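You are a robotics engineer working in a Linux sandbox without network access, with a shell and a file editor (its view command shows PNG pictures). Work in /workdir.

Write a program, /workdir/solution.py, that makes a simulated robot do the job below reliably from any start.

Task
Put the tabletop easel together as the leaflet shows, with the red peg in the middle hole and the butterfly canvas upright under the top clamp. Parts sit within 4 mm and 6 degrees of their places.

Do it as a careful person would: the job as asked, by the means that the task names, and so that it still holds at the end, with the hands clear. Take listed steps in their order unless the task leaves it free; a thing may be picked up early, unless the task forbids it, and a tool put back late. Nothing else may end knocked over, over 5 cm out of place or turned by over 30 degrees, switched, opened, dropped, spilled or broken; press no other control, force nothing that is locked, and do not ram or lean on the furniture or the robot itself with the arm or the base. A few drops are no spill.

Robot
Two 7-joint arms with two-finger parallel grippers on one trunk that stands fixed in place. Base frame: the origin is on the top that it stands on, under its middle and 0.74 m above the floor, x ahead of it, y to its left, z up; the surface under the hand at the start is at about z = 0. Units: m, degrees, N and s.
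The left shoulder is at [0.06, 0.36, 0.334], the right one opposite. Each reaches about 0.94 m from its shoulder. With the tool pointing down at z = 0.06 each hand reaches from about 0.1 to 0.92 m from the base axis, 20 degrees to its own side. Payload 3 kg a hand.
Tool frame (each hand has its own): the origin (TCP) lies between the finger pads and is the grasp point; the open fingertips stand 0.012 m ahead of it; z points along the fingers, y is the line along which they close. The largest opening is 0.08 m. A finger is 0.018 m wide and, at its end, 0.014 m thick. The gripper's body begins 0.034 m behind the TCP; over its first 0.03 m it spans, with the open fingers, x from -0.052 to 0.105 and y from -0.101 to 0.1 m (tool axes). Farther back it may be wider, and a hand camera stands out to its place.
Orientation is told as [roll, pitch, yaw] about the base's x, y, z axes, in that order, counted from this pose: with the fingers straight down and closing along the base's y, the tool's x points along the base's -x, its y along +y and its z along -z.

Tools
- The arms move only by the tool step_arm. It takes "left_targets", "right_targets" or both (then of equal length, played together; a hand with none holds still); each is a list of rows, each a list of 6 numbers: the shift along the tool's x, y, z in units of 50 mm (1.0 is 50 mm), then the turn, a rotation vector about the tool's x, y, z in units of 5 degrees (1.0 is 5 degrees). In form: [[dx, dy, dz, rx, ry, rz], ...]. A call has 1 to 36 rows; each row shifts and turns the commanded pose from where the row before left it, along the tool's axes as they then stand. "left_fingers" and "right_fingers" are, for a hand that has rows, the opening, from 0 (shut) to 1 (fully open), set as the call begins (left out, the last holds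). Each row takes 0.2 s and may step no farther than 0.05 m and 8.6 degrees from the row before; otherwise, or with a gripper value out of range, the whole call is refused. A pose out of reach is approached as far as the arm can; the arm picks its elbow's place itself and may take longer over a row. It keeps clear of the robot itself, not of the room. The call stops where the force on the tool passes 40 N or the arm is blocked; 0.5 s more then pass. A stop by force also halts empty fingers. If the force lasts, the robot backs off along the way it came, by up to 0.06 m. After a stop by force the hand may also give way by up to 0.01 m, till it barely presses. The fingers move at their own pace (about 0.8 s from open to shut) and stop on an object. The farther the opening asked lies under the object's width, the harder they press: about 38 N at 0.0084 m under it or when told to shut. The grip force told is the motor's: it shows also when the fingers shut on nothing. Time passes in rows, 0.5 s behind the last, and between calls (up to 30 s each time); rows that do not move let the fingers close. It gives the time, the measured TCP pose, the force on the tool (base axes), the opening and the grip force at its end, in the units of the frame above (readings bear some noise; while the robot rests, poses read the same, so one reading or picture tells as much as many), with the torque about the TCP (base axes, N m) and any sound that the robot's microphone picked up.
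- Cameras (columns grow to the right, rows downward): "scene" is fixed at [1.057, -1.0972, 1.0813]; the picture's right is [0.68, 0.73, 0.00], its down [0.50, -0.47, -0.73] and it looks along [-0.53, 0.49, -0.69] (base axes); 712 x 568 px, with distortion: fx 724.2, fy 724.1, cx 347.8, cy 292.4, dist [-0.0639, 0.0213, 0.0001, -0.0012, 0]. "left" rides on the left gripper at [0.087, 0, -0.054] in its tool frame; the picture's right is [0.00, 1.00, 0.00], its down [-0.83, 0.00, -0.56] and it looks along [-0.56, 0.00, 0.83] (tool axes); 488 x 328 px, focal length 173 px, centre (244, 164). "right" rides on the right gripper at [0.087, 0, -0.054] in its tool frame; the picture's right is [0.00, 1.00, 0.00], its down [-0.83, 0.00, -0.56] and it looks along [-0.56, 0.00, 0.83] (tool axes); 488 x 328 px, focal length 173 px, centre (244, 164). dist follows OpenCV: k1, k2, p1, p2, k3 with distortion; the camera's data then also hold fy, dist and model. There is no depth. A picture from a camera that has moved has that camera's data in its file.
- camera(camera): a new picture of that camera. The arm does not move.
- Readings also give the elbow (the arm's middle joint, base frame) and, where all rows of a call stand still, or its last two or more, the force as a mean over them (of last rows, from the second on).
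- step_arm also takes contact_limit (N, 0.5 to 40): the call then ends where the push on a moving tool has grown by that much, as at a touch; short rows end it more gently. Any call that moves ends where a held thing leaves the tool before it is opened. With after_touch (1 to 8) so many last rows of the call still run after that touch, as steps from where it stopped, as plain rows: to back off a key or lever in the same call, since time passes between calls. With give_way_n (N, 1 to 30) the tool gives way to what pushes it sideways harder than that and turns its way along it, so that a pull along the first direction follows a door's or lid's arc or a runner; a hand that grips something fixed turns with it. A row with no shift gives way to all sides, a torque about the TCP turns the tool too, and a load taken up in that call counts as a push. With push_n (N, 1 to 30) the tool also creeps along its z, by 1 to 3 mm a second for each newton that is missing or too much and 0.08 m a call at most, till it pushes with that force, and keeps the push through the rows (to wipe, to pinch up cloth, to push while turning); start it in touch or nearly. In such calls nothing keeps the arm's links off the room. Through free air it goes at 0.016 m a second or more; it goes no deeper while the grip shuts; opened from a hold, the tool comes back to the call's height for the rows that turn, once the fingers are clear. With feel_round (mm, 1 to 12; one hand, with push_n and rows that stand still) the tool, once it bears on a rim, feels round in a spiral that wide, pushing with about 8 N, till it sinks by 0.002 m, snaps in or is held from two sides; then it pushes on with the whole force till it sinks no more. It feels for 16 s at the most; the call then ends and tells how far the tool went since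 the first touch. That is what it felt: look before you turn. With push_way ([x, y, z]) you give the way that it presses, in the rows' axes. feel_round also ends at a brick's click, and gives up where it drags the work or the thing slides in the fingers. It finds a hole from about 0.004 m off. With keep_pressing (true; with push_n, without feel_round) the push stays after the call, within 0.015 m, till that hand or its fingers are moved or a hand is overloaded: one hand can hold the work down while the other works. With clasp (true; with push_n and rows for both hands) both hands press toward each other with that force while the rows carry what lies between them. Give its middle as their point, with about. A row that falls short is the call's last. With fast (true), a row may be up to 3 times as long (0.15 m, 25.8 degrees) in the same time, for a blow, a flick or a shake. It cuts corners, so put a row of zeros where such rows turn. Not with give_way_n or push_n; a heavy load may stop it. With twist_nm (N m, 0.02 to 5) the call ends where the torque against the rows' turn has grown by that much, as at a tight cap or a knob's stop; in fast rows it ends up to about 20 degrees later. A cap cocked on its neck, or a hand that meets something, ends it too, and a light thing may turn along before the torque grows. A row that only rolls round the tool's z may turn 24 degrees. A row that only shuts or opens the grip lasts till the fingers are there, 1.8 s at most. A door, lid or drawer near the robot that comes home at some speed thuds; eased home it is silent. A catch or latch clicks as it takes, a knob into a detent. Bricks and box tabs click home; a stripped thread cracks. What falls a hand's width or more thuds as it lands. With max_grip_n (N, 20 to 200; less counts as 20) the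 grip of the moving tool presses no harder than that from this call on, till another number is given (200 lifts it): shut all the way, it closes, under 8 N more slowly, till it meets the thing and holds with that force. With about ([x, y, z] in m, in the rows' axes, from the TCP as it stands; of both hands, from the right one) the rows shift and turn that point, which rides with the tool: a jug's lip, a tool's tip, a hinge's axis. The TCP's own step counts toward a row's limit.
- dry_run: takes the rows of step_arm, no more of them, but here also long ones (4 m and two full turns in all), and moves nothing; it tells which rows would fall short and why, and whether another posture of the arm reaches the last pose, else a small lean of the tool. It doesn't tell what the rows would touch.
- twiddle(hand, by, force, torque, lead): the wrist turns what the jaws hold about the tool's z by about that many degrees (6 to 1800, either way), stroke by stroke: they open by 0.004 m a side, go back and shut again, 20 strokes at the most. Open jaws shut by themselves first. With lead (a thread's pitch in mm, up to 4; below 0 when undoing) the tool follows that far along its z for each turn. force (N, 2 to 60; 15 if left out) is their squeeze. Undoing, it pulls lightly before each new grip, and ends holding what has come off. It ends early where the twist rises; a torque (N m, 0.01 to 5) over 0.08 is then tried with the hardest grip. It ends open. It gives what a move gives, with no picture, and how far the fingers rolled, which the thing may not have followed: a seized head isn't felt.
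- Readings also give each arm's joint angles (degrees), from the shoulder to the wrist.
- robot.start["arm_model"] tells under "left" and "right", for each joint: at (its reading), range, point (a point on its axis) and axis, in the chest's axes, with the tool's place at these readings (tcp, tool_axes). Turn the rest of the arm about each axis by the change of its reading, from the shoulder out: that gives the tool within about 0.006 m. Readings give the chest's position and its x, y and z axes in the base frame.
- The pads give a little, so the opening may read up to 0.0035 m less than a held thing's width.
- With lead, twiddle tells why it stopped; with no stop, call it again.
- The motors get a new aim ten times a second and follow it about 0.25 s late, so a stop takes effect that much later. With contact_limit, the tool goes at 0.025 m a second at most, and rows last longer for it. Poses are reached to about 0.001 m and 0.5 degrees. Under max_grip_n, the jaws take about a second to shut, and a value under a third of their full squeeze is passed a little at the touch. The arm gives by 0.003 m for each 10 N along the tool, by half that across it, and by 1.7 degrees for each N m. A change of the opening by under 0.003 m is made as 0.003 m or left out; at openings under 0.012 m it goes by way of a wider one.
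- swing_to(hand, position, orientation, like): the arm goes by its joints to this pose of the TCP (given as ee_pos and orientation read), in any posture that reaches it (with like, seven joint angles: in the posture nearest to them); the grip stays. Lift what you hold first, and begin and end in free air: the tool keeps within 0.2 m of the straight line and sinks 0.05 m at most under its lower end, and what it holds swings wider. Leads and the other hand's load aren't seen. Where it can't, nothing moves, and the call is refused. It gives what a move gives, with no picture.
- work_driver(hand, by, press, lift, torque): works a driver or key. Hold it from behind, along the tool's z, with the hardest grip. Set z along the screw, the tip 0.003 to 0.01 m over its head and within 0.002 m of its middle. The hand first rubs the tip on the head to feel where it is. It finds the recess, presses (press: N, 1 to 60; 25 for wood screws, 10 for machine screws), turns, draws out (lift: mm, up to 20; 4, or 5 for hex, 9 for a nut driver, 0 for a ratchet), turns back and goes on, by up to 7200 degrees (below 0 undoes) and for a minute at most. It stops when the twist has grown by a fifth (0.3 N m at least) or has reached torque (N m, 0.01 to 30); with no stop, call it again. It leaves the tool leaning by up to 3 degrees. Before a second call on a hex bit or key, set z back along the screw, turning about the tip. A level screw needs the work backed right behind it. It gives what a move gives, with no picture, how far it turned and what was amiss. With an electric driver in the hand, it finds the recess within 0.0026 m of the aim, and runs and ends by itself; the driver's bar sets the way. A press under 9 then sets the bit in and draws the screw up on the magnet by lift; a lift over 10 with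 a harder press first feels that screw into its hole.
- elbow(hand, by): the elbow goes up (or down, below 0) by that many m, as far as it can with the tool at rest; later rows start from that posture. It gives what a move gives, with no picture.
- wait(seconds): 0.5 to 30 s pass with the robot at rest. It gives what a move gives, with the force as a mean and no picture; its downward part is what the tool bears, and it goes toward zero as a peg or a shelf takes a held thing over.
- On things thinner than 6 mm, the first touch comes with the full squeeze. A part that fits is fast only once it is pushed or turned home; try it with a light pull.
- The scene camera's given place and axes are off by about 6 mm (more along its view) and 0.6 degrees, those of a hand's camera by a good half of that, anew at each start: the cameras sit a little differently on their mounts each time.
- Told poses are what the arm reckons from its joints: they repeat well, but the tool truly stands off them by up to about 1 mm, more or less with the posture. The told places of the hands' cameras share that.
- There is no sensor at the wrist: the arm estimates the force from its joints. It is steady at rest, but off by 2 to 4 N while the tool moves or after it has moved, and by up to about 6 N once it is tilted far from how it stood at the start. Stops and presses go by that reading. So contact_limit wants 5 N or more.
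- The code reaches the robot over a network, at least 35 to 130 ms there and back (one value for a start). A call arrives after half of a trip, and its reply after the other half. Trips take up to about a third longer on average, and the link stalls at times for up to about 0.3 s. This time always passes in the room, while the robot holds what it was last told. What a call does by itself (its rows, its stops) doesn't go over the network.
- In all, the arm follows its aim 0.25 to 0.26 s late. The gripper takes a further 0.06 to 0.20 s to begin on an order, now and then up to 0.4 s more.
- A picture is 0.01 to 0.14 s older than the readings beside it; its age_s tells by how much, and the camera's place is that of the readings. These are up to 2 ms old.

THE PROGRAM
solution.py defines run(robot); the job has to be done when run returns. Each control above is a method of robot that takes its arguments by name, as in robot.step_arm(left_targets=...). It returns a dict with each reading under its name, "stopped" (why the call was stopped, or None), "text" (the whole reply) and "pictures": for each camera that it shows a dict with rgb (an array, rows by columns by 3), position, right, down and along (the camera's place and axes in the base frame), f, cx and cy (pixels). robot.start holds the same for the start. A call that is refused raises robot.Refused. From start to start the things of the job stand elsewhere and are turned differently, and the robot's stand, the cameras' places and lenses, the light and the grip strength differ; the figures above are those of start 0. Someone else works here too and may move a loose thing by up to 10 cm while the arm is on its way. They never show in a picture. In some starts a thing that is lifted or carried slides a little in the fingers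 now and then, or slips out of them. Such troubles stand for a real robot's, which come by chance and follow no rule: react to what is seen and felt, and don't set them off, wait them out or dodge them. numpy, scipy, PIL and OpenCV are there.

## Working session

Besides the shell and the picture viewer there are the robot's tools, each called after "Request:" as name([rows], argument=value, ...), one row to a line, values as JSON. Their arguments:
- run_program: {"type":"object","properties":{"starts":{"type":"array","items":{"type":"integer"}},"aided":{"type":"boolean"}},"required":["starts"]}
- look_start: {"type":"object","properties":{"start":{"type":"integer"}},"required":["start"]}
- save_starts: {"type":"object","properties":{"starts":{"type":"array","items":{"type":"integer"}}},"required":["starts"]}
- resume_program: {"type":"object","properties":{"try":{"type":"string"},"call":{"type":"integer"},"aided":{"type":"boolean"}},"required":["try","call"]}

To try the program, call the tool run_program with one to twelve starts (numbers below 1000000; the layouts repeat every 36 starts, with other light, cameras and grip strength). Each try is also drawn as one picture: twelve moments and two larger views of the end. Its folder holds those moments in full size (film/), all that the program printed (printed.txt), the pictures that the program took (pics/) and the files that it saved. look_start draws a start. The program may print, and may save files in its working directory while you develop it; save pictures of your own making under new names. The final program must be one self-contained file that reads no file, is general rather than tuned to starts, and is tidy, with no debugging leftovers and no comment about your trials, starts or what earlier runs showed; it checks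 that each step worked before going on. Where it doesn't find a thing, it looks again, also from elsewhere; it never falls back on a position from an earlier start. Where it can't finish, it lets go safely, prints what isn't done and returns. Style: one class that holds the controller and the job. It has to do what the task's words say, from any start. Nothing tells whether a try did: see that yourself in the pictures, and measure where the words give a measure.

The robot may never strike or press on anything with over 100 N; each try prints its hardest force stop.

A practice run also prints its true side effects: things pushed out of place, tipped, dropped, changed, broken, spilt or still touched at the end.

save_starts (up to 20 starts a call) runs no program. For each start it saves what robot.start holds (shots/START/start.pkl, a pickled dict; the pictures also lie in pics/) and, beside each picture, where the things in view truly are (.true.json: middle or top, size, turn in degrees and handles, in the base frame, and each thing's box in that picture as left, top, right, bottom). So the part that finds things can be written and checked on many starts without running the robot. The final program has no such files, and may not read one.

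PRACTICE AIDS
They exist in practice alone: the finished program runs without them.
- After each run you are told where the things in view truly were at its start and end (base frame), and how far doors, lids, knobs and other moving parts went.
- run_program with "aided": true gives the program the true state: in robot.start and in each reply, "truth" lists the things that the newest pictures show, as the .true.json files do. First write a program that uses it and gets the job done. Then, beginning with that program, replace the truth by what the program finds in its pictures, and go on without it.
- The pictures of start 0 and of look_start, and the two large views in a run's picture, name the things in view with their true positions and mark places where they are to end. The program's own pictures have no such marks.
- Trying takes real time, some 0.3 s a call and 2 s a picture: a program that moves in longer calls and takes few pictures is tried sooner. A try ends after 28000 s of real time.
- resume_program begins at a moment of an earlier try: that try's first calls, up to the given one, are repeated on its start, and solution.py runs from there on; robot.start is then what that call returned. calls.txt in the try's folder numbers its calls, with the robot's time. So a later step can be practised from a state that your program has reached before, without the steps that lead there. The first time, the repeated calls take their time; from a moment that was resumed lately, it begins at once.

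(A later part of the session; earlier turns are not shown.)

```bash
cd /workdir; sed -n 1,420p dev/core.py
```

```text
"""Puts the tabletop easel together with the right arm, guided by its hand camera.

Lengths are in mm and angles in degrees. A pose is a 4x4 matrix, and a box is the 4x4 matrix
that maps the cube [-1, 1]^3 onto it. In a part's frame x is its width, -y its front and z up.
"""
import contextlib
import itertools

import cv2
import numpy as np
from numpy.linalg import inv, norm
from scipy.spatial.transform import Rotation


def move(x=0.0, y=0.0, z=0.0):
    pose = np.eye(4)
    pose[:3, 3] = x, y, z
    return pose


def turn(axes, degrees):
    pose = np.eye(4)
    pose[:3, :3] = Rotation.from_euler(axes, degrees, degrees=True).as_matrix()
    return pose


def twist(six):
    """The pose for a shift and a rotation vector."""
    pose = move(*six[:3])
    pose[:3, :3] = Rotation.from_rotvec(six[3:], degrees=True).as_matrix()
    return pose


def untwist(pose):
    return np.r_[pose[:3, 3], Rotation.from_matrix(pose[:3, :3]).as_rotvec(degrees=True)]


def apply(pose, points):
    return np.asarray(points) @ pose[:3, :3].T + pose[:3, 3]


def pointing(point, into, ahead, tilt):
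    """The tool at a point: its fingers point along into, tilted towards ahead, the side that its camera is on."""
    pose = move(*point)
    pose[:3, :3] = np.c_[ahead, np.cross(into, ahead), into]
    return pose @ turn('y', tilt)


def blocks(*spans):
    """Boxes from spans (x0, x1, y0, y1, z0, z1)."""
    return np.array([move(*np.add(s[::2], s[1::2]) / 2) @ np.diag([*np.abs(np.subtract(s[1::2], s[::2])) / 2, 1])
                     for s in spans]).reshape(-1, 4, 4)


def collar(half, front, back, low, high):
    """Four boxes round the hole that takes the mast."""
    x, y = 12.4, 8.4
    return blocks((-half, -x, front, back, low, high), (x, half, front, back, low, high),
                  (-x, x, front, -y, low, high), (-x, x, y, back, low, high))


X, Y, Z = np.eye(3)
DOWN = turn('y', 180)
LENS = np.array([87, 0, -54])
STEPS = ('foot', 'mast', 'peg', 'ledge', 'canvas', 'clamp')
SOCKET, SOCKET_DEPTH = move(0, 28.5, 66.2) @ turn('x', -12), 40
MAST, HOLES = 290, (62, 88, 114)
SHAPES = {
    'foot': np.r_[blocks((-87, -63, -95, 95, 0, 18.3), (63, 87, -95, 95, 0, 18.3), (-63, 63, -85.6, -61.3, 0, 16.5),
                         (-63, 63, -11.6, 56.4, 0, 16.5)), SOCKET @ collar(28, -20, 20, -56, 0)],
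    'mast': blocks((-12, 12, -8, 8, 0, MAST - 3.5), (-9.5, 9.5, -5.5, 5.5, MAST - 3.5, MAST)),
    'peg': blocks((-6, 6, -18, 0, -6, 6), (-2.5, 2.5, 0, 20, -2.5, 2.5)),
    'ledge': np.r_[collar(24, -36, 19, 0, 18), blocks((-75, -24, -36, -3.8, 0, 18), (24, 75, -36, -3.8, 0, 18),
                                                      (-75, 75, -36, -29.6, 18, 25))],
    'canvas': blocks((-65, 65, -8.5, 8.5, 0, 130)),
    'clamp': np.r_[collar(26, -36, 19, 0, 18), blocks((-26, 26, -36, -29.6, -7, 0))],
    'board': blocks((-170, 170, -105, 105, 0, 6)),
    'leaflet': move(0, -96, 0) @ turn('x', -19.5) @ blocks((-210, 210, 0, 3, 0, 281)),
}
MIDDLES = {'foot': (0, 0, 10), 'mast': (0, 0, 145), 'peg': (0, -5, 0), 'ledge': (0, -15, 9), 'canvas': (0, 0, 65),
           'clamp': (0, -8.5, 9), 'board': (0, 0, 3), 'leaflet': (0, -96, 0)}
# The rests, rails and cradle on the parts board.
FIXTURES = blocks((-118, -108, -2, 32, 6, 13), (108, 118, -2, 32, 6, 13), (15, 105, 62, 98, 6, 20),
                  (32, 39, -78, -37, 6, 14), (64, 71, -78, -37, 6, 14), (104, 136, -72, -59, 6, 9))
# The table, the trunk, the arms' bases, the parked left hand and the furniture beyond the table.
ROOM = blocks((-500, 1200, -1500, 700, -50, 0), (-22, 22, -22, 22, 0, 1200), (-130, 75, -48, 48, 0, 110),
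              (-90, 140, -450, -270, 0, 200), (-90, 140, 270, 450, 0, 450), (400, 680, 50, 450, 520, 900),
              (440, 1000, 100, 700, 0, 200))
HAND = blocks((-20, 20, -102, 102, -50, -36), (-32, 32, -102, 102, -104, -50), (-52, -28, -16, 16, -85, -47))
WRIST = np.r_[blocks((-44, 44, -44, 44, -210, -104), (-35, 35, -95, -44, -160, -110), (28, 85, -10, 10, -100, -70)),
              move(93, 0, -68.5) @ turn('y', -34) @ blocks((-12, 12, -14, 14, -17, 17))]
# Each part's host, and its place on the host.
PLACES = {'mast': ('foot', SOCKET @ move(z=-SOCKET_DEPTH)), 'peg': ('mast', move(0, -8, HOLES[1])),
          'ledge': ('mast', move(z=HOLES[1] + 8.5)), 'canvas': ('ledge', move(0, -17.5, 18)),
          'clamp': ('mast', move(z=HOLES[1] + 8.5 + 18 + 130))}
# How each thing lies at first, and a mix of red, green and blue in which its top stands out.
RESTS = {'foot': move(), 'board': move(), 'leaflet': move(), 'mast': move(145, 0, 21) @ turn('zy', (-90, -90)),
         'peg': move(z=14.5), 'ledge': move(z=6), 'clamp': move(z=12), 'canvas': move(z=6)}
# The ways in which a fallen part may come to rest, as turns about x and y.
FALLS = {'foot': [(0, 0)], 'mast': [(90, 0), (0, 90)], 'peg': [(0, 0), (90, 0)], 'canvas': [(0, 0), (90, 0), (-90, 0)],
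         'ledge': [(0, 0), (180, 0), (90, 0), (-90, 0)], 'clamp': [(0, 0), (180, 0), (90, 0), (-90, 0), (0, 90), (0, -90)]}
# Where a part can be held however it lies: a point, the axis along which the fingers close, and the width.
HOLDS = {'foot': [], 'mast': [((0, 0, z), axis, width) for z in (100, 145, 190) for axis, width in ((X, 24), (Y, 16))],
         'peg': [((0, -9, 0), X, 17), ((0, -9, 0), Z, 17)], 'canvas': [((x, 0, z), Y, 17) for x in (-45, 45) for z in (20, 110)],
         'ledge': [((0, 8, 9), X, 48), ((0, -8.5, 9), Y, 55)]
         + [(point, axis, width) for x in (-50, 50) for point, axis, width in (((x, -19.9, 9), Y, 32.2), ((x, -33, 12.5), Z, 25))],
         'clamp': [((0, -8.5, 9), X, 52), ((0, -8.5, 9), Y, 55), ((0, 10, 9), Z, 18)]}
# Level spots on and beside the board, in its frame.
SPOTS = (-40, -20, 6), (-255, -20, 0), (-255, 70, 0)
BERTHS = {'mast': move(0, 15) @ turn('z', 180), 'peg': move(120, -55), 'canvas': move(60, 80)}
TINTS = {'peg': [(0.6, -0.9, 0.3)], 'board': [(-1, 0, 1)], 'canvas': [(0, 0, 1)], 'leaflet': [(-0.5, 0, 1)]}
WOOD = [(1, 0, -1), (0.33, 0.33, 0.33)]
TABLE_TOP, TABLE_BACK = (100, 580, -900, 120), (-150, 250, -950, -500)
# Camera places for the survey, each with the hand's heading and pitch.
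OUTLOOKS = (((420, -550, 330), -95, 15), ((350, -580, 380), -10, 20), ((400, -620, 320), 70, 15),
            ((420, -270, 320), 95, 15), ((370, -260, 380), 10, 20), ((420, -120, 330), -55, 15))
SEEDS = np.array([[a, -10, 0, 120, b, 60, c] for a in (-40, 30) for b in (-70, 0, 70) for c in (-150, -45, 60)], float)
HOVER, LEAN, CORNER = 60, 15, np.array([12, 8])
TRIES, SEEN = 14, 0.33


class Easel:
    """The arm's controller, its sight and the job."""

    def __init__(self, robot):
        self.robot = robot
        self.edges = {name: self.outline(name) for name in SHAPES}
        self.poses, self.built = {}, []
        self.held = self.in_hand = self.held_width = self.pickup = None
        self.misses, self.fumbles, self.easel_lost = 0, 0, False
        self.random = np.random.default_rng(0)
        self.load_arm(robot.start)
        self.read(robot.start)
        self.aim = self.tool
        picture = robot.start['pictures']['right']
        camera = move(*np.multiply(picture['position'], 1000))
        camera[:3, :3] = Rotation.from_matrix(np.c_[picture['right'], picture['down'], picture['along']]).as_matrix()
        self.mount = inv(self.tool) @ camera

    # ---- The arm's model

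    def load_arm(self, start):
        model = start['arm_model']['right']
        chest = move(*np.multiply(start['chest position'], 1000))
        chest[:3, :3] = np.transpose(start['chest axes'])
        self.zero, self.limits = np.array(model['at']), np.array(model['range'])
        self.pivots = apply(chest, np.multiply(model['point'], 1000))
        self.axes = np.array(model['axis']) @ chest[:3, :3].T
        self.axes /= norm(self.axes, axis=1, keepdims=True)
        self.flange = chest @ move(*np.multiply(model['tcp'], 1000))
        self.flange[:3, :3] = Rotation.from_matrix(chest[:3, :3] @ np.transpose(model['tool_axes'])).as_matrix()

    def forward(self, postures):
        """Tool poses, joint places and joint axes for rows of joint angles."""
        count = len(postures)
        spins = Rotation.from_rotvec(((postures - self.zero)[..., None] * self.axes).reshape(-1, 3), degrees=True)
        spins = spins.as_matrix().reshape(count, 7, 3, 3)
        link = np.tile(np.eye(4), (count, 1, 1))
        points, axes = np.empty((2, count, 7, 3))
        for i in range(7):
            points[:, i], axes[:, i] = link[:, :3, :3] @ self.pivots[i] + link[:, :3, 3], link[:, :3, :3] @ self.axes[i]
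            link[:, :3, :3] = link[:, :3, :3] @ spins[:, i]
            link[:, :3, 3] = points[:, i] - link[:, :3, :3] @ self.pivots[i]
        return link @ self.flange, points, axes

    def strain(self, postures):
        """How awkward postures are, and the slope of that."""
        low = np.maximum(35 - (postures - self.limits[:, 0]), 0)
        high = np.maximum(35 - (self.limits[:, 1] - postures), 0)
        weights = np.array([0.3, 0, 1, 0, 0.4, 0, 0]) / 90 ** 2
        return (((low ** 2 + high ** 2) / 400 + weights * postures ** 2).sum(1),
                2 * ((high - low) / 400 + weights * postures))

    def inverse(self, pose, postures, steps=40):
        """Easy postures that reach the pose, each found from one of those given, and which of them do reach it."""
        for step in range(steps):
            tools, points, axes = self.forward(postures)
            twists = Rotation.from_matrix(pose[:3, :3] @ tools[:, :3, :3].transpose(0, 2, 1)).as_rotvec()
            error = np.c_[(pose[:3, 3] - tools[:, :3, 3]) / 250, twists]
            jacobian = np.concatenate([np.cross(axes, tools[:, None, :3, 3] - points) / 250, axes], axis=2)
            solver = jacobian @ inv(jacobian.transpose(0, 2, 1) @ jacobian + 0.005 * np.eye(6))
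            ease = -np.clip(3 * self.strain(postures)[1], -0.1, 0.1) * (step < steps - 6)
            change = ease + (solver @ (error - (ease[:, None] @ jacobian)[:, 0])[..., None])[..., 0]
            change *= np.minimum(1, 0.4 / (np.abs(change).max(1, keepdims=True) + 1e-9))
            postures = np.clip(postures + np.degrees(change), self.limits[:, 0] + 4, self.limits[:, 1] - 4)
        return postures, np.abs(error).max(1) < 0.003

    # ---- Clearance

    @staticmethod
    def gaps(boxes, others):
        """For each box a lower bound of its distance from the others, by separating axes."""
        a, b = boxes.reshape(-1, 4, 4), others
        faces = b[:, :3, :3] / norm(b[:, :3, :3], axis=1, keepdims=True)
        apart = (np.abs(np.einsum('ijk,jkl->ijl', a[:, None, :3, 3] - b[:, :3, 3], faces)) - norm(b[:, :3, :3], axis=1)
                 - np.abs(a[:, None, :3, :3].transpose(0, 1, 3, 2) @ faces).sum(2)).max(2)
        i, j = np.nonzero(apart < 30)
        u, v = a[i, :3, :3].transpose(0, 2, 1), b[j, :3, :3].transpose(0, 2, 1)
        axes = np.concatenate([u, v, np.cross(u[:, :, None], v[:, None]).reshape(-1, 9, 3) + 1e-9], axis=1)
        axes /= norm(axes, axis=2, keepdims=True)
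        spread = np.abs(axes @ np.concatenate([u, v], axis=1).transpose(0, 2, 1)).sum(2)
        apart[i, j] = (np.abs(axes @ (a[i, :3, 3] - b[j, :3, 3])[..., None])[..., 0] - spread).max(1)
        return apart.min(1).reshape(boxes.shape[:-2])

    @staticmethod
    def fingers(inner, outer):
        """The room that the fingers take between two openings."""
        return blocks(*[(-x, x, side * inner / 2, side * (outer / 2 + thick), low, high) for side in (-1, 1)
                        for x, thick, low, high in ((9, 14, -8, 12), (10, 20, -22, -8), (11, 26, -36, -22))])

    def obstacles(self, without=None):
        boxes = [ROOM] + [pose @ SHAPES[name] for name, pose in self.poses.items() if name not in (without, self.held)]
        if 'board' in self.poses:
            boxes.append(self.poses['board'] @ FIXTURES)
        return np.concatenate(boxes)

    def arm_gaps(self, postures, obstacles):
        """The clearance of forearm and wrist, taken as a row of balls."""
        points = self.forward(postures)[1]
        centres = np.stack([points[:, 3] + share * (points[:, 4] - points[:, 3]) for share in np.linspace(0, 1, 6)]
                           + [points[:, 6]], axis=1)
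        balls = np.tile(np.eye(4), (*centres.shape[:2], 1, 1))
        balls[..., :3, 3] = centres
        behind = points[:, 3, 0] + 130
        return np.minimum((self.gaps(balls, obstacles) - (70, 65, 65, 75, 85, 85, 55)).min(1), behind)

    def posture(self, poses, obstacles, seeds=SEEDS):
        """The cost of following the poses in turn, and the best posture to begin in."""
        first = postures = seeds
        cost = np.zeros(len(seeds))
        for index, pose in enumerate(poses):
            before = postures
            postures, reached = self.inverse(pose, before, 20 if index else 40)
            if index:
                reached &= np.abs(postures - before).max(1) < 70
            else:
                first = postures
            cost += np.where(reached, self.strain(postures)[0], np.inf) / len(poses)
            cost += np.where(self.arm_gaps(postures, obstacles) > 5, 0, np.inf)
            if np.isinf(cost).all():
                break
        cost += 0.1 * (((first - self.joints) / 90) ** 2).sum(1)
        return cost.min(), first[cost.argmin()]

    # ---- Motion

    def read(self, reply):
        self.tool = move(*np.multiply(reply['right_ee_pos'], 1000)) @ turn('xyz', reply['right_orientation']) @ DOWN
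        self.joints = np.array(reply['right_joint angles'])
        self.opening = reply['right_grip_width'] * 1000

    def command(self, control, aim, **arguments):
        """Runs a control that aims the tool at a pose, and returns why it was stopped, if it was."""
        try:
            reply = control(**arguments)
        except self.robot.Refused as refusal:
            raise RuntimeError(f'the arm refused a move: {refusal}') from refusal
        self.read(reply)
        self.aim = self.tool if reply['stopped'] else aim @ twist(0.3 * untwist(inv(aim) @ self.tool))
        if self.held and self.opening < self.held_width - 5:
            name, self.held = self.held, None
            self.poses.pop(name)
            raise RuntimeError(f'the {name} slipped out of the fingers')
        return reply['stopped']

    def swing(self, hand, pose, posture):
        angles = Rotation.from_matrix((pose @ DOWN)[:3, :3]).as_euler('xyz', degrees=True)
        if self.command(self.robot.swing_to, pose if hand == 'right' else self.aim, hand=hand, orientation=angles.tolist(),
                        position=(pose[:3, 3] / 1000).tolist(), like=[float(angle) for angle in posture]):
            raise RuntimeError(f'the {hand} arm was stopped on its way')

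    def slide(self, goal, step=20.0, touch=None, about=(0, 0, 0)):
        """Moves a point of the tool straight to the goal, so many mm a row, and tells whether it was stopped."""
        start, way = self.aim @ move(*about), untwist(inv(self.aim @ move(*about)) @ goal @ move(*about))
        count = int(max(norm(goal[:3, 3] - self.aim[:3, 3]) / step, norm(way[3:]) / 6)) + 1
        poses = [start @ twist(way * k / count) @ inv(move(*about)) for k in range(count + 1)]
        rows = [(untwist(inv(a) @ b) / (50, 50, 50, 5, 5, 5)).tolist() for a, b in zip(poses, poses[1:])]
        guard = {'contact_limit': touch} if touch else {}
        for k in range(0, count, 36):
            stopped = self.command(self.robot.step_arm, poses[min(k + 36, count)], right_targets=rows[k:k + 36], **guard)
            if stopped:
                if "row's line" in stopped:
                    share = apply(inv(start) @ self.tool, about) @ way[:3] / (way[:3] @ way[:3] + 1e-6)
                    self.aim = start @ twist(way * share) @ inv(move(*about))
                return True
        return False

    def jaws(self, opening):
        self.command(self.robot.step_arm, self.aim, right_targets=[[0] * 6], right_fingers=min(opening / 80, 1.0))

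    def hand_gaps(self, tools, obstacles):
        """The clearance of the hand and its load at each tool pose."""
        body = [HAND, WRIST, self.fingers(self.opening, self.opening)]
        if self.held:
            body.append(self.in_hand @ SHAPES[self.held])
        return self.gaps(np.array(tools)[:, None] @ np.concatenate(body), obstacles).min(1)

    def open_air(self, pose, obstacles):
        """The lowest pose straight above this one where the hand and its load have room to swing."""
        poses = [move(z=rise) @ pose for rise in range(0, 220, 10)]
        gaps = self.hand_gaps(poses, obstacles)
        passable = np.minimum.accumulate(gaps) > min(gaps[0], 4) - 1
        return poses[np.argmax(np.minimum(gaps, 25) * passable)]

    def route(self, ends, obstacles):
        """Postures that lead clear of everything from one posture to another, by a detour if need be."""
        best, line = (np.inf, None), self.forward(ends)[0][:, :3, 3]
        for trial in range(120):
            stops = list(ends)
            for share in ((0.3, 0.7), (0.5,), (0.05, 0.95), (0.3,), (0.7,))[trial % 5] if trial else ():
                between = ends[:1] + share * (ends[1] - ends[0])
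                pose = self.forward(between)[0][0]
                shift = self.random.uniform((-150, -120, 0), (200, 120, 260)) * min(1, 0.2 + trial / 40)
                pose[:3, 3] = line[0] + share * (line[1] - line[0]) + shift
                stops.insert(-1, self.inverse(pose, between, 20)[0][0])
            postures = np.concatenate([np.linspace(a, b, int(np.abs(b - a).max() / 3) + 2) for a, b in zip(stops, stops[1:])])
            tools = self.forward(postures)[0]
            gaps = np.minimum(self.hand_gaps(tools, obstacles), self.arm_gaps(postures, obstacles) + 20)
            near_ends = np.minimum(gaps[[0, -1]] - 2, 18) + 0.7 * np.abs(postures[:, None] - ends).max(2)
            wanted = np.minimum(near_ends.min(1), 25 if self.held == 'foot' else 45)
            risk = max(((wanted - gaps) / np.maximum(wanted, 15)).max(), self.overhang(tools))
            best = min(best, (risk, stops), key=lambda option: option[0])
            if best[0] <= trial / 200:
                return best[1]
        raise RuntimeError('no clear way was found')

    def overhang(self, tools):
        """From 0 to 0.5, how far the load strays towards the table's edge on its way."""
        if not self.held:
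            return 0
        out = tools[:, 0] @ self.in_hand @ (*MIDDLES[self.held], 1)
        return 0.5 * np.tanh(max(out.max() - max(out[0], out[-1], self.poses['board'][0, 3] + 90), 0) / 60)

    def travel(self, pose, posture=None):
        """Rises to open air, swings the arm over and comes down to the pose."""
        obstacles = self.obstacles()
        if posture is None:
            cost, posture = self.posture([pose], obstacles)
            if np.isinf(cost):
                raise RuntimeError('a pose is out of reach')
        raised, above = self.open_air(self.aim, obstacles), self.open_air(pose, obstacles)
        if raised[2, 3] > self.aim[2, 3] + 1:
            self.slide(raised)
        stops = self.route(np.array([self.joints, self.inverse(above, posture[None])[0][0]]), obstacles)
        for a, b in zip(stops, stops[1:]):
            for stop in np.linspace(a, b, int(np.abs(b - a).max() / 50) + 2)[1:]:
                self.swing('right', self.forward(stop[None])[0][0], stop)
        if above[2, 3] > pose[2, 3] + 1 and self.slide(pose, touch=8):
            raise RuntimeError('the hand met something on its way down')

    # ---- Sight

    @staticmethod
    def outline(name):
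        """Points along a thing's bevelled edges, each with the normals of the two faces that meet there."""
        def spoke(k):
            return np.array([np.cos(k * np.pi / 12), 0, np.sin(k * np.pi / 12)])

        def rim(radius, y, z, face, sense=1):
            return [(radius * spoke(k) + (0, y, z), face * Y, sense * spoke(k)) for k in range(24)]

        if name == 'peg':
            sides = [((8.5 if y < 0 else 3.75) * spoke(k) + y * Y, spoke(k - 0.5), spoke(k + 0.5))
                     for k in range(24) for y in np.arange(-16.5, 16, 1.5)]
            return np.array(rim(8.5, -17.5, 0, -1) + rim(8.5, 0, 0, 1) + rim(2.6, 20, 0, 1)[::3] + sides)
        found, unit = [], inv(SHAPES[name])
        for box, axis, s, t in itertools.product(SHAPES[name], range(3), (-1, 1), (-1, 1)):
            u, v, w = box[:3, axis], s * box[:3, (axis + 1) % 3], t * box[:3, (axis + 2) % 3]
            count = int(norm(u)) + 1
            points = box[:3, 3] + v + w + np.outer((2 * np.arange(count) + 1) / count - 1, u)
            v, w = v / norm(v), w / norm(w)
            for side in (v - w, w - v, v + w):
                local = (points + 0.2 * side) @ unit[:, :3, :3].transpose(0, 2, 1) + unit[:, None, :3, 3]
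                points = points[~(np.abs(local) <= 1).all(2).any(0)]
            found += [(point - 0.25 * (v + w), v, w) for point in points]
        if name == 'mast':
            for z, side in itertools.product(HOLES, (-1, 1)):
                found += rim(4, 8 * side, z, side, -1)
        return np.array(found)

    @staticmethod
    def hidden(boxes, points, eye):
        unit = inv(boxes)
        spin, length = unit[:, :3, :3].transpose(0, 2, 1), norm(eye - points, axis=1)
        start, way = points @ spin + unit[:, None, :3, 3], (eye - points) / length[:, None] @ spin + 1e-12
        enter, leave = ((-np.sign(way) - start) / way).max(2), ((np.sign(way) - start) / way).min(2)
        return (np.minimum(leave, length) - np.maximum(enter, 0) > 0.4).any(0)

    def look(self):
        picture = self.robot.camera(camera='right')['pictures']['right']
        hand = np.r_[HAND, self.fingers(self.opening - 2, self.opening + 4)]
        return {'image': cv2.GaussianBlur(picture['rgb'].astype(np.float32), (0, 0), 0.6), 'tool': self.tool,
                'f': picture['f'], 'centre': np.array([picture['cx'], picture['cy']]) - 0.5,
                'hand': self.tool @ move(1.5, 0, 1.5) @ hand}

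    def project(self, view, points):
        """Pixels, places in the camera's frame, and which points are in the picture."""
        local = apply(inv(view['tool'] @ self.mount), points)
        pixels = local[:, :2] / np.maximum(local[:, 2:], 1) * view['f'] + view['centre']
        return pixels, local, (local[:, 2] > 20) & (np.abs(pixels - view['centre']) < view['centre'] - 4).all(1)

    @staticmethod
    def colours(view, pixels):
        return cv2.remap(view['image'], pixels.astype(np.float32), None, cv2.INTER_LINEAR, borderMode=cv2.BORDER_REPLICATE)

    def visible(self, view, name, pose, boxes):
        edges, eye = self.edges[name], (view['tool'] @ self.mount)[:3, 3]
        points, normals = apply(pose, edges[:, 0]), edges[:, 1:] @ pose[:3, :3].T
        facing = np.einsum('nij,nj->ni', normals, eye - points) > 0
        sharp = (normals[:, 0] * normals[:, 1]).sum(1) < 0.5
        _, local, inside = self.project(view, points)
        stride = 1 if name == 'peg' else np.clip(local[:, 2] // 120, 1, 3)
        keep = inside & facing.any(1) & (sharp | ~facing.all(1)) & (np.arange(len(points)) % stride == 0)
        keep[keep] = ~self.hidden(np.r_[boxes, view['hand']], (points + 0.25 * normals.sum(1))[keep], eye)
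        return edges[keep]

    def match(self, view, pose, edges, reach):
        """For each edge point the nearest clear edge in the picture: its pixel, its outward normal and a weight."""
        points = apply(pose, edges[:, 0])
        pixels = self.project(view, points)[0]
```

```bash
cd /workdir; sed -n 420,760p dev/core.py
```

```text
        pixels = self.project(view, points)[0]
        along = self.project(view, points + np.cross(edges[:, 1], edges[:, 2]) @ pose[:3, :3].T)[0] - pixels
        along /= norm(along, axis=1, keepdims=True) + 1e-9
        across, steps = along[:, ::-1] * (1, -1), np.arange(-reach - 1, reach + 1.1, 0.5)
        outward = self.project(view, points + (edges[:, 1] + edges[:, 2]) @ pose[:3, :3].T)[0] - pixels
        across *= np.where((across * outward).sum(1, keepdims=True) < 0, -1, 1)
        line = pixels[:, None] + steps[:, None] * across[:, None]
        profile = sum(self.colours(view, line + k * along[:, None]) for k in (-1, 0, 1)) / 3
        contrast = 200 * norm(profile[:, 3:-1] - profile[:, 1:-3], axis=2) / (profile[:, 2:-2].mean(2) + 60)
        slope = norm(profile[:, 2:] ** 1.5 - profile[:, :-2] ** 1.5, axis=2)
        left, middle, right, steps = slope[:, :-2], slope[:, 1:-1], slope[:, 2:], steps[2:-2]
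        merit = ((middle >= left) & (middle > right)) * np.minimum(contrast, 25) * np.exp(-1.4 * (steps / reach) ** 2)
        pick = np.arange(len(points)), merit.argmax(1)
        shift = steps[pick[1]] + 0.25 * (left - right)[pick] / np.minimum((left - 2 * middle + right)[pick], -1e-6)
        weight = np.clip((contrast[pick] - 4) / 12, 0, 1) * (merit[pick] > 0)
        return pixels + (shift * (weight > 0))[:, None] * across, across, weight

    def fit(self, views, groups, reaches=(6, 4, 2.5, 1.5), calibrate=False):
        """Fits things to the edges in the pictures, and with calibrate also the camera's seat on the hand.

        A group moves as one: it is a dict of guessed poses, a frame, and its slack in that frame.
        Returns the poses and their support, the share of the visible edges that the pictures bear out.
        """
        poses = {name: pose for group in groups for name, pose in group[0].items()}
        slack = np.concatenate([group[2] for group in groups] + [(4, 4, 8, 1, 1, 1) if calibrate else [1e-4] * 6])
        state, mount = np.zeros(len(slack)), self.mount
        for reach in reaches:
            boxes = np.concatenate([pose @ SHAPES[name] for name, pose in {**self.poses, **poses}.items()
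                                    if name != 'board' or name in poses])
            pairs = []
            for k, (members, frame, _) in enumerate(groups):
                for name, view in itertools.product(members, views):
                    edges = self.visible(view, name, poses[name], boxes)
                    if len(edges):
                        pairs.append((slice(6 * k, 6 * k + 6), frame, name, view, edges[:, 0],
                                      *self.match(view, poses[name], edges, reach)))
            for _ in range(3):
                matrix, vector = np.diag(slack ** -2.0), -state / slack ** 2
                for own, frame, name, view, points, found, across, weight in pairs:
                    pixels, local, _ = self.project(view, apply(poses[name], points))
                    error = ((found - pixels) * across).sum(1)
                    pull = np.c_[across, -(across * local[:, :2]).sum(1) / local[:, 2]] * view['f'] / local[:, 2:]
                    to_frame = inv(frame) @ view['tool'] @ self.mount
                    push, lever = pull @ to_frame[:3, :3].T, apply(to_frame, local) - state[own][:3]
                    jacobian = np.zeros((len(points), len(state)))
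                    jacobian[:, own] = np.c_[push, np.radians(np.cross(lever, push))]
                    jacobian[:, -6:] = -np.c_[pull, np.radians(np.cross(local, pull))]
                    trust = weight / (1 + (4 * error / reach) ** 2)
                    # Blur makes a thing look a little fatter or thinner; that must not count as distance.
                    swell = trust @ jacobian / (trust.sum() + 1)
                    matrix += jacobian.T @ (trust[:, None] * (jacobian - swell))
                    vector += (jacobian - swell).T @ (trust * error)
                state += np.linalg.solve(matrix, vector)
                if calibrate:
                    self.mount = mount @ twist(state[-6:])
                for k, (members, frame, _) in enumerate(groups):
                    for name, pose in members.items():
                        poses[name] = frame @ twist(state[6 * k:6 * k + 6]) @ inv(frame) @ pose
        borne, count = 0, 10
        for _, _, name, view, points, found, across, weight in pairs:
            error = ((found - self.project(view, apply(poses[name], points))[0]) * across).sum(1)
            # Edges that run in a rare direction count for more, as they alone tell a shift along the others.
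            rarity = (((across @ across[::len(across) // 100 + 1].T) ** 8).mean(1) + 0.002) ** -0.5
            borne += len(points) * np.average(weight * np.exp(-0.5 * (error / 0.6) ** 2), weights=rarity)
            count += len(points)
        return poses, borne / count

    def refit(self, views, members, frame, slack, shifts):
        """The best fit of a group from guesses that are shifted in its frame."""
        groups = [({name: guess @ inv(frame) @ pose for name, pose in members.items()}, guess, slack)
                  for guess in (frame @ twist(shift) for shift in shifts)]
        return max((self.fit(views, [group]) for group in groups), key=lambda option: option[1])

    @staticmethod
    def lying(name, pose, give=0):
        """The group for a thing that lies on the table, with at least so much give in its height and tilt."""
        height, tilt = {'ledge': (4, 8), 'clamp': (4, 8), 'canvas': (2, 2), 'peg': (0.3, 0.2)}.get(name, (1, 0.2))
        tilt = tilt if name == 'peg' else max(tilt, give / 2)
        return {name: pose}, move(*apply(pose, MIDDLES[name])), (10, 10, max(height, give), tilt, tilt, 8)

    def neighbours(self, name):
        """The boxes of the table and of the other parts that are known to lie on it."""
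        return np.concatenate([ROOM[:1]] + [pose @ SHAPES[other] for other, pose in self.poses.items()
                                            if other in STEPS and other not in [name] + self.built[1:]])

    def sweep(self, views, name, rest, area, count, cell=2.5):
        """The places and headings in the area where the outline of a thing's top fits the pictures best."""
        points, normals = apply(rest, self.edges[name][:, 0]), self.edges[name][:, 1:] @ rest[:3, :3].T
        rim = (normals[:, :, 2].min(1) < 0.01) & (normals[:, :, 2].max(1) > 0.01)
        rim &= points[:, 2] < 1 if name == 'leaflet' else ~self.hidden(rest @ SHAPES[name], points + 0.25 * normals.sum(1), 1e4 * Z)
        pick = np.flatnonzero(rim)[::rim.sum() // 90 + 1]
        points, inward = points[pick], np.angle(-normals[pick].sum(1) @ (1, 1j, 0))
        # Wood may look lighter or darker than the table: with its angle doubled, an edge counts the same either way.
        fold = 1 if name in TINTS else 2
        levels, pad = np.round(points[:, 2] / 4) * 4, int(norm(points[:, :2], axis=1).max() / cell) + 2
        xs, ys = (np.arange(area[i] - pad * cell, area[i + 1] + pad * cell, cell) for i in (0, 2))
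        floor, slopes = np.stack(np.meshgrid(xs, ys, [0], indexing='ij'), -1).reshape(-1, 3), {}
        taken = self.hidden(self.neighbours(name), floor, 1e5 * Z).reshape(len(xs), -1)
        free = 1 - cv2.dilate(taken.astype(np.uint8), np.ones((3, 3)))
        for level in np.unique(levels):
            total = seen = 0
            for view in views:
                pixels, local, inside = self.project(view, floor + level * Z)
                image = self.colours(view, pixels.reshape(len(xs), -1, 2)) @ np.float32(TINTS.get(name, WOOD)).T
                slope = np.array(np.gradient(np.atleast_3d(cv2.GaussianBlur(image, (0, 0), 0.8)), axis=(0, 1)))
                weight = (inside & (pixels[:, 1] < 280)) * (300 / np.maximum(norm(local, axis=1), 100)) ** 4
                weight = np.float32(weight).reshape(len(xs), -1, 1)
                total = total + weight * slope / (norm(slope, axis=(0, 3))[..., None] + 6)
                seen = seen + weight
            slope = (total[0] + 1j * total[1]) / (seen + 0.05)
            slope = free * (slope ** fold).sum(2) / (norm(slope, axis=2) + 1e-6) ** (fold - 1)
            slopes[level] = [cv2.GaussianBlur(np.float32(part), (0, 0), 0.8) for part in (slope.real, slope.imag)]
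        rows, columns, found = len(xs) - 2 * pad, len(ys) - 2 * pad, []
        for yaw in np.arange(0, 360, np.clip(200 / pad, 2.5, 15)):
            spin, score = turn('z', yaw)[:2, :2].T, np.zeros((rows, columns), np.float32)
            cells = np.round(points[:, :2] @ spin / cell).astype(int) + pad
            for (i, j), normal, level in zip(cells, np.complex64(np.exp(1j * fold * (inward + np.radians(yaw)))), levels):
                for share, slope in zip((normal.real, normal.imag), slopes[level]):
                    score += share * slope[i:i + rows, j:j + columns]
            for _ in range(2):
                i, j = np.unravel_index(score.argmax(), score.shape)
                found.append((score[i, j], xs[i + pad], ys[j + pad], yaw))
                score[max(i - 6, 0):i + 7, max(j - 6, 0):j + 7] = -1e3
        best = []
        for _, x, y, yaw in sorted(found, reverse=True):
            if all(np.hypot(x - u, y - v) > 12 or abs((yaw - w + 180) % 360 - 180) > 25 for u, v, w in best):
                best.append((x, y, yaw))
                if len(best) == count:
                    break
        return [move(x, y) @ turn('z', yaw) @ rest for x, y, yaw in best]

    def marks(self, views, name, pose):
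        """From 0 to 1, how well the colours fit: the mast's dark holes, the peg's red head, the canvas's painted front."""
        if name not in ('mast', 'peg', 'canvas'):
            return 1.0
        shares = []
        for view in views:
            eye = apply(inv(pose), (view['tool'] @ self.mount)[:3, 3])
            if name == 'mast':
                points = np.array([(0, 8 * np.sign(eye[1]), z + beside) for beside in (0, 12) for z in HOLES])
            elif name == 'peg':
                points = np.array([(0, y, 0) for y in (-12, -9, -6)])
            else:
                points = np.array([(x, -8.5, z) for x in (-50, -25, 25, 50) for z in (25, 115)])
            pixels, _, inside = self.project(view, apply(pose, points))
            if inside.all() and (name != 'canvas' or eye[1] < -0.2 * norm(eye)):
                red, green, blue = self.colours(view, pixels[None])[0].T
                shares.append(np.mean(red[:3] < 0.7 * red[3:] if name == 'mast' else
                                      red + blue > 2.5 * green if name == 'peg' else green > red))
        return max(shares, default=0.0)

    def falls(self, name):
        """The poses in which a fallen part may rest, at a height between the table's and the board's."""
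        poses = [turn('xy', spin) @ inv(move(*MIDDLES[name])) for spin in FALLS[name]]
        return [move(z=3 - apply(pose, self.edges[name][:, 0])[:, 2].min()) @ pose for pose in poses]

    def search(self, views, name, rests, area=TABLE_TOP, give=0):
        """Finds a part in its berth or in an area, resting in one of these ways, and tells whether it did."""
        def rated(poses, support):
            free = self.gaps(poses[name] @ SHAPES[name], self.neighbours(name)).min() > -5
            return free * support * (0.6 + 0.4 * self.marks(views, name, poses[name])), poses[name]

        guesses = [guess for rest in rests for guess in self.sweep(views, name, rest, area, 6)]
        if name in BERTHS:
            guesses += [self.poses['board'] @ turn('z', spin) @ BERTHS[name] @ RESTS[name] for spin in (0, 180)]
        if name == 'canvas':
            guesses += [guess @ turn('z', 180) for guess in guesses]
        options = sorted((rated(*self.fit(views, [self.lying(name, guess, give)], (4, 3, 2, 1.5))) for guess in guesses),
                         key=lambda option: -option[0])
        for _, pose in options[:4] if name in ('ledge', 'clamp') or give else ():
            members, frame, slack = self.lying(name, pose, give)
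            tilts = [(0, 0, 0, tilt.real, tilt.imag, 0) for tilt in 1.25 * slack[3] * np.exp(2j * np.pi * np.arange(6) / 6)]
            options.append(rated(*self.refit(views, members, frame, slack, tilts)))
        support, pose = max(options, key=lambda option: option[0])
        self.probe(f'found {support:.2f}')
        self.poses.update({name: pose} if support > 0.4 else {})
        return support > 0.4

    def look_round(self, outlooks, rise=0):
        """A view from each outlook that can be reached, raised by at least so much and out of the way of things."""
        views = []
        for place, heading, pitch in outlooks:
            lowest = move(*place) @ turn('yz', (pitch, heading)) @ DOWN @ move(*-LENS)
            poses = np.array([move(z=height) @ lowest for height in range(rise, 200, 30)])
            for pose in poses[self.hand_gaps(poses, self.obstacles()) > 30][:1]:
                try:
                    self.travel(pose)
                    views.append(self.look())
                except RuntimeError as trouble:
                    print(f'An outlook is left out: {trouble}.')
        return views

    def survey(self, rise):
        """Looks over the table from six sides, finds what is there and measures how the camera sits."""
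        self.poses = {}
        views = self.look_round(OUTLOOKS, rise)
        if len(views) < 4:
            return False
        groups = [self.lying(name, self.sweep(views, name, RESTS[name], TABLE_TOP, 1)[0]) for name in ('board', 'foot')]
        self.poses = self.fit(views, groups, (8, 6, 4, 3, 2, 1.5), calibrate=True)[0]
        # Only the leaflet's lower edge is matched, which may be off lengthwise: so it is taken to be longer.
        self.poses['leaflet'] = self.sweep(views, 'leaflet', RESTS['leaflet'], TABLE_BACK, 1)[0] @ np.diag([1.7, 1, 1, 1])
        for name in ('canvas', 'mast', 'ledge', 'clamp', 'peg'):
            self.search(views, name, [RESTS[name]])
        groups = [self.lying(name, pose) for name, pose in self.poses.items() if name != 'leaflet']
        poses, support = self.fit(views, groups, (2, 1.5), calibrate=True)
        self.poses.update(poses)
        self.probe(f'survey {support:.2f}')
        # The board's outline is the same both ways round, but the parts in their berths tell which it is.
        if sum(apply(inv(poses['board']) @ poses[name], MIDDLES[name]) @ BERTHS[name][:3, 3] for name in BERTHS if name in poses) < 0:
            self.poses['board'] = poses['board'] @ turn('z', 180)
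        return support > 0.45

    # ---- Planning

    @staticmethod
    def grips(name):
        """Ways to hold a part: a cost, the tool's pose in the part's frame, and the width held."""
        if name == 'foot':
            return [(abs(tilt - 10) / 60, SOCKET @ pointing((0, 0, -17), -Z, ahead, tilt), 56 if ahead[1] else 40)
                    for ahead in (X, -X, Y, -Y) for tilt in (-30, -12, 0, 12, 30, 45)]
        if name == 'mast':
            return [(abs(tilt - 52) / 10 + abs(z - 276) / 20 + high / 3, pointing(z * Z + high * up, -up, -Z, tilt), 24 if up[1] else 16)
                    for up in (X, -X, Y, -Y) for z in (276, 280, 262) for tilt in (52, 45, 35) for high in (2, 7.5)]
        if name == 'peg':
            return [(abs(tilt + 20) / 5 + height - 8, pointing((0, -16, height), -Z, -Y, tilt), 17)
                    for tilt in (-25, -20, -15) for height in (8, 9)]
        if name == 'ledge':
            return [(abs(tilt - 45) / 10 + abs(x - 62) / 10 + (z - 17) / 3, pointing((side * x, -19.9, z), -Z, -side * X, tilt), 32.2)
                    for side in (-1, 1) for x in (56, 62, 68, 74) for tilt in (45, 38, 30) for z in (17, 20)]
        if name == 'canvas':
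            return [(abs(tilt - 42) / 10 + (18 - inset) / 8, pointing((side * (65 - inset), 0, 131 - inset), -Z, -side * X, tilt), 17)
                    for side in (-1, 1) for tilt in (50, 42, 34, 25) for inset in (18, 10)]
        return [(abs(tilt - 32) / 15 + (z - 17) / 3, pointing((0, -8.5, z) - back * ahead, -Z, ahead, tilt), 52 if ahead[1] else 55)
                for ahead in (X, -X, Y, -Y) for tilt in (42, 32, 20, 8) for back in (4, 12) for z in (17, 20)]

    def holds(self, name):
        """Ways to lift a part however it lies, told as the grips are."""
        up, found = self.poses[name][2, :3], []
        up = np.sign(up) * (np.abs(up) == np.abs(up).max())
        for (point, axis, width), side, tilt, back in itertools.product(HOLDS[name], (-1, 1), (50, 0, -32), (0, 6, 11)):
            if not axis @ up:
                grip = pointing(point, -up, side * np.cross(axis, up), tilt) @ move(z=-back)
                if self.gaps(grip @ np.r_[self.fingers(width + 2, width + 22), HAND, WRIST], SHAPES[name]).min() > 0:
                    found.append((back / 6, grip, width))
        return found

    def goals(self, name):
        """The ways in which a part may go in, each with a cost: the part's pose in place and, for the mast, its lean."""
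        if name == 'foot':
            return [(0, move(self.poses['board'][0, 3] + 40, -690) @ turn('z', -170), None)]
        host, place = PLACES[name]
        goal = self.poses[host] @ place
        if name == 'mast':
            return [(cost, goal @ turn('z', spin), np.array([side, front])) for side in (-1, 1)
                    for cost, spin, front in ((0, 0, -1), (5, 180, 1))]
        if name == 'peg':
            return [(abs(roll) / 60, goal @ turn('y', roll), None) for roll in (-40, 40, -55, 55)]
        return [(0, goal, None)]

    @staticmethod
    def leaning(goal, lean, angle, inset, depth):
        """The mast leaning both ways, with its low corner so far inside the socket's corner and below the rim."""
        return (goal @ move(*lean * (CORNER - inset), SOCKET_DEPTH - depth)
                @ twist((0, 0, 0, -lean[1] * angle, lean[0] * angle, 0)) @ move(*-lean * CORNER))

    def approach(self, name, goal, lean, grip):
        """A part's poses on its way home: in sight of its host, at the entry, and in place."""
        back = 20 * (self.misses % 2)
        if name == 'mast':
            entry = self.leaning(goal, lean, LEAN, 5, -8)
            return [move(*(goal @ grip)[:2, 2] * -(60 + back), 25) @ entry, entry, goal]
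        if name == 'foot':
            offsets = (0, 0, 30), (0, 0, 30)
        elif name == 'peg':
            offsets = (0, -26, 0) - (65 + back) * grip[:3, 2], (0, -22, 0) - 25 * grip[:3, 2]
        elif name == 'canvas':
            offsets = (0, -45 - back, 25), (0, -1, 12)
        else:
            rise = MAST - PLACES[name][1][2, 3]
            offsets = (0, -90 - back, rise + 12), (0, 0, rise + 4)
        return [goal @ move(*offset) for offset in offsets] + [goal]

    def tightness(self, tools, boxes, obstacles):
        """A cost that grows as the hand comes near things; the fingertips may come nearer than the rest."""
        gaps = self.gaps(np.array(tools)[:, None] @ np.r_[boxes, HAND, WRIST], obstacles).min(0)
        tips, rest = gaps[:len(boxes)].min(), gaps[len(boxes):].min()
        return np.inf if tips < -1.5 or rest < 1 else 3 / (tips + 2) + 6 / rest

    def plan_placing(self, name, grip, width):
        """The cheapest way to put a part in place with this grip: the cost, which goal, and the posture to begin in."""
        obstacles = self.obstacles(name)
        best = (np.inf, None, None)
        for index, (cost, goal, lean) in enumerate(self.goals(name)):
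            tools = [pose @ grip for pose in self.approach(name, goal, lean, grip)]
            tools.append(tools[-1] @ move(z=-HOVER))
            between = tools[1] @ twist(untwist(inv(tools[1]) @ tools[2]) / 2)
            cost += self.tightness(tools + [between], self.fingers(width, width + 14), obstacles)
            if cost < best[0]:
                strain, posture = self.posture(tools, obstacles)
                best = min(best, (cost + strain, index, posture), key=lambda option: option[0])
        return best

    def plan_parking(self, name, grip, width):
        """The cheapest way to set a part down on a free spot, as far as can be right way up: cost, tool pose and posture."""
        obstacles, options = self.obstacles(name), []
        load, fingers = inv(grip) @ SHAPES[name], self.fingers(width, width + 14)
        for spot, heading, tilt in itertools.product(SPOTS, range(0, 360, 45), (50, 0, -32)):
            spot = apply(self.poses['board'], spot)
            tool = pointing(spot, -Z, turn('z', heading)[:3, 0], tilt)
            up, boxes = (tool @ inv(grip))[2, :3], tool @ np.r_[load, fingers, HAND, WRIST]
            if np.abs(up).max() > 0.96:
                tool[2, 3] += spot[2] + 4 - (boxes[:, 2, 3] - np.abs(boxes[:, 2, :3]).sum(1)).min()
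                part = tool @ inv(grip)
                wrong = {'mast': abs(up[2]), 'peg': abs(up[1])}.get(name, 1 - up[2])
                cost = 15 * wrong + apply(part, MIDDLES[name])[2] / 10 + self.random.uniform(0, 2)
                options.append((cost + self.tightness([tool], np.r_[load, fingers], obstacles), tool))
        for cost, tool in sorted(options, key=lambda option: option[0])[:12]:
            strain, posture = self.posture([move(z=HOVER) @ tool, tool], obstacles)
            if cost + strain < np.inf:
                return cost + strain, tool, posture
        return np.inf, None, None

    def plan_grasp(self, name, grips, plan_next):
        """The best of these grips for taking a part and going on with it: the grip, its width, the opening and a posture."""
        obstacles, options = self.obstacles(name), []
        for (cost, grip, width), spare in itertools.product(grips, (22, 12)):
            tools = [move(z=rise) @ self.poses[name] @ grip for rise in (HOVER, 40, 20, 8, 0)]
            cost += self.tightness(tools, self.fingers(width, width + spare), obstacles) + 10 / spare
            options.append((cost + self.random.uniform(0, 2) * max(self.fumbles - 1, 0), grip, width, width + spare, [tools[0], tools[-1]]))
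        best = (np.inf,)
        for cost, grip, width, opening, tools in sorted(options, key=lambda option: option[0]):
            if cost + 1 >= best[0]:
                break
            strain, posture = self.posture(tools, obstacles)
            if cost + strain < best[0]:
                cost += strain + plan_next(name, grip, width)[0]
                best = min(best, (cost, grip, width, opening, posture), key=lambda option: option[0])
        return best[1:]
```

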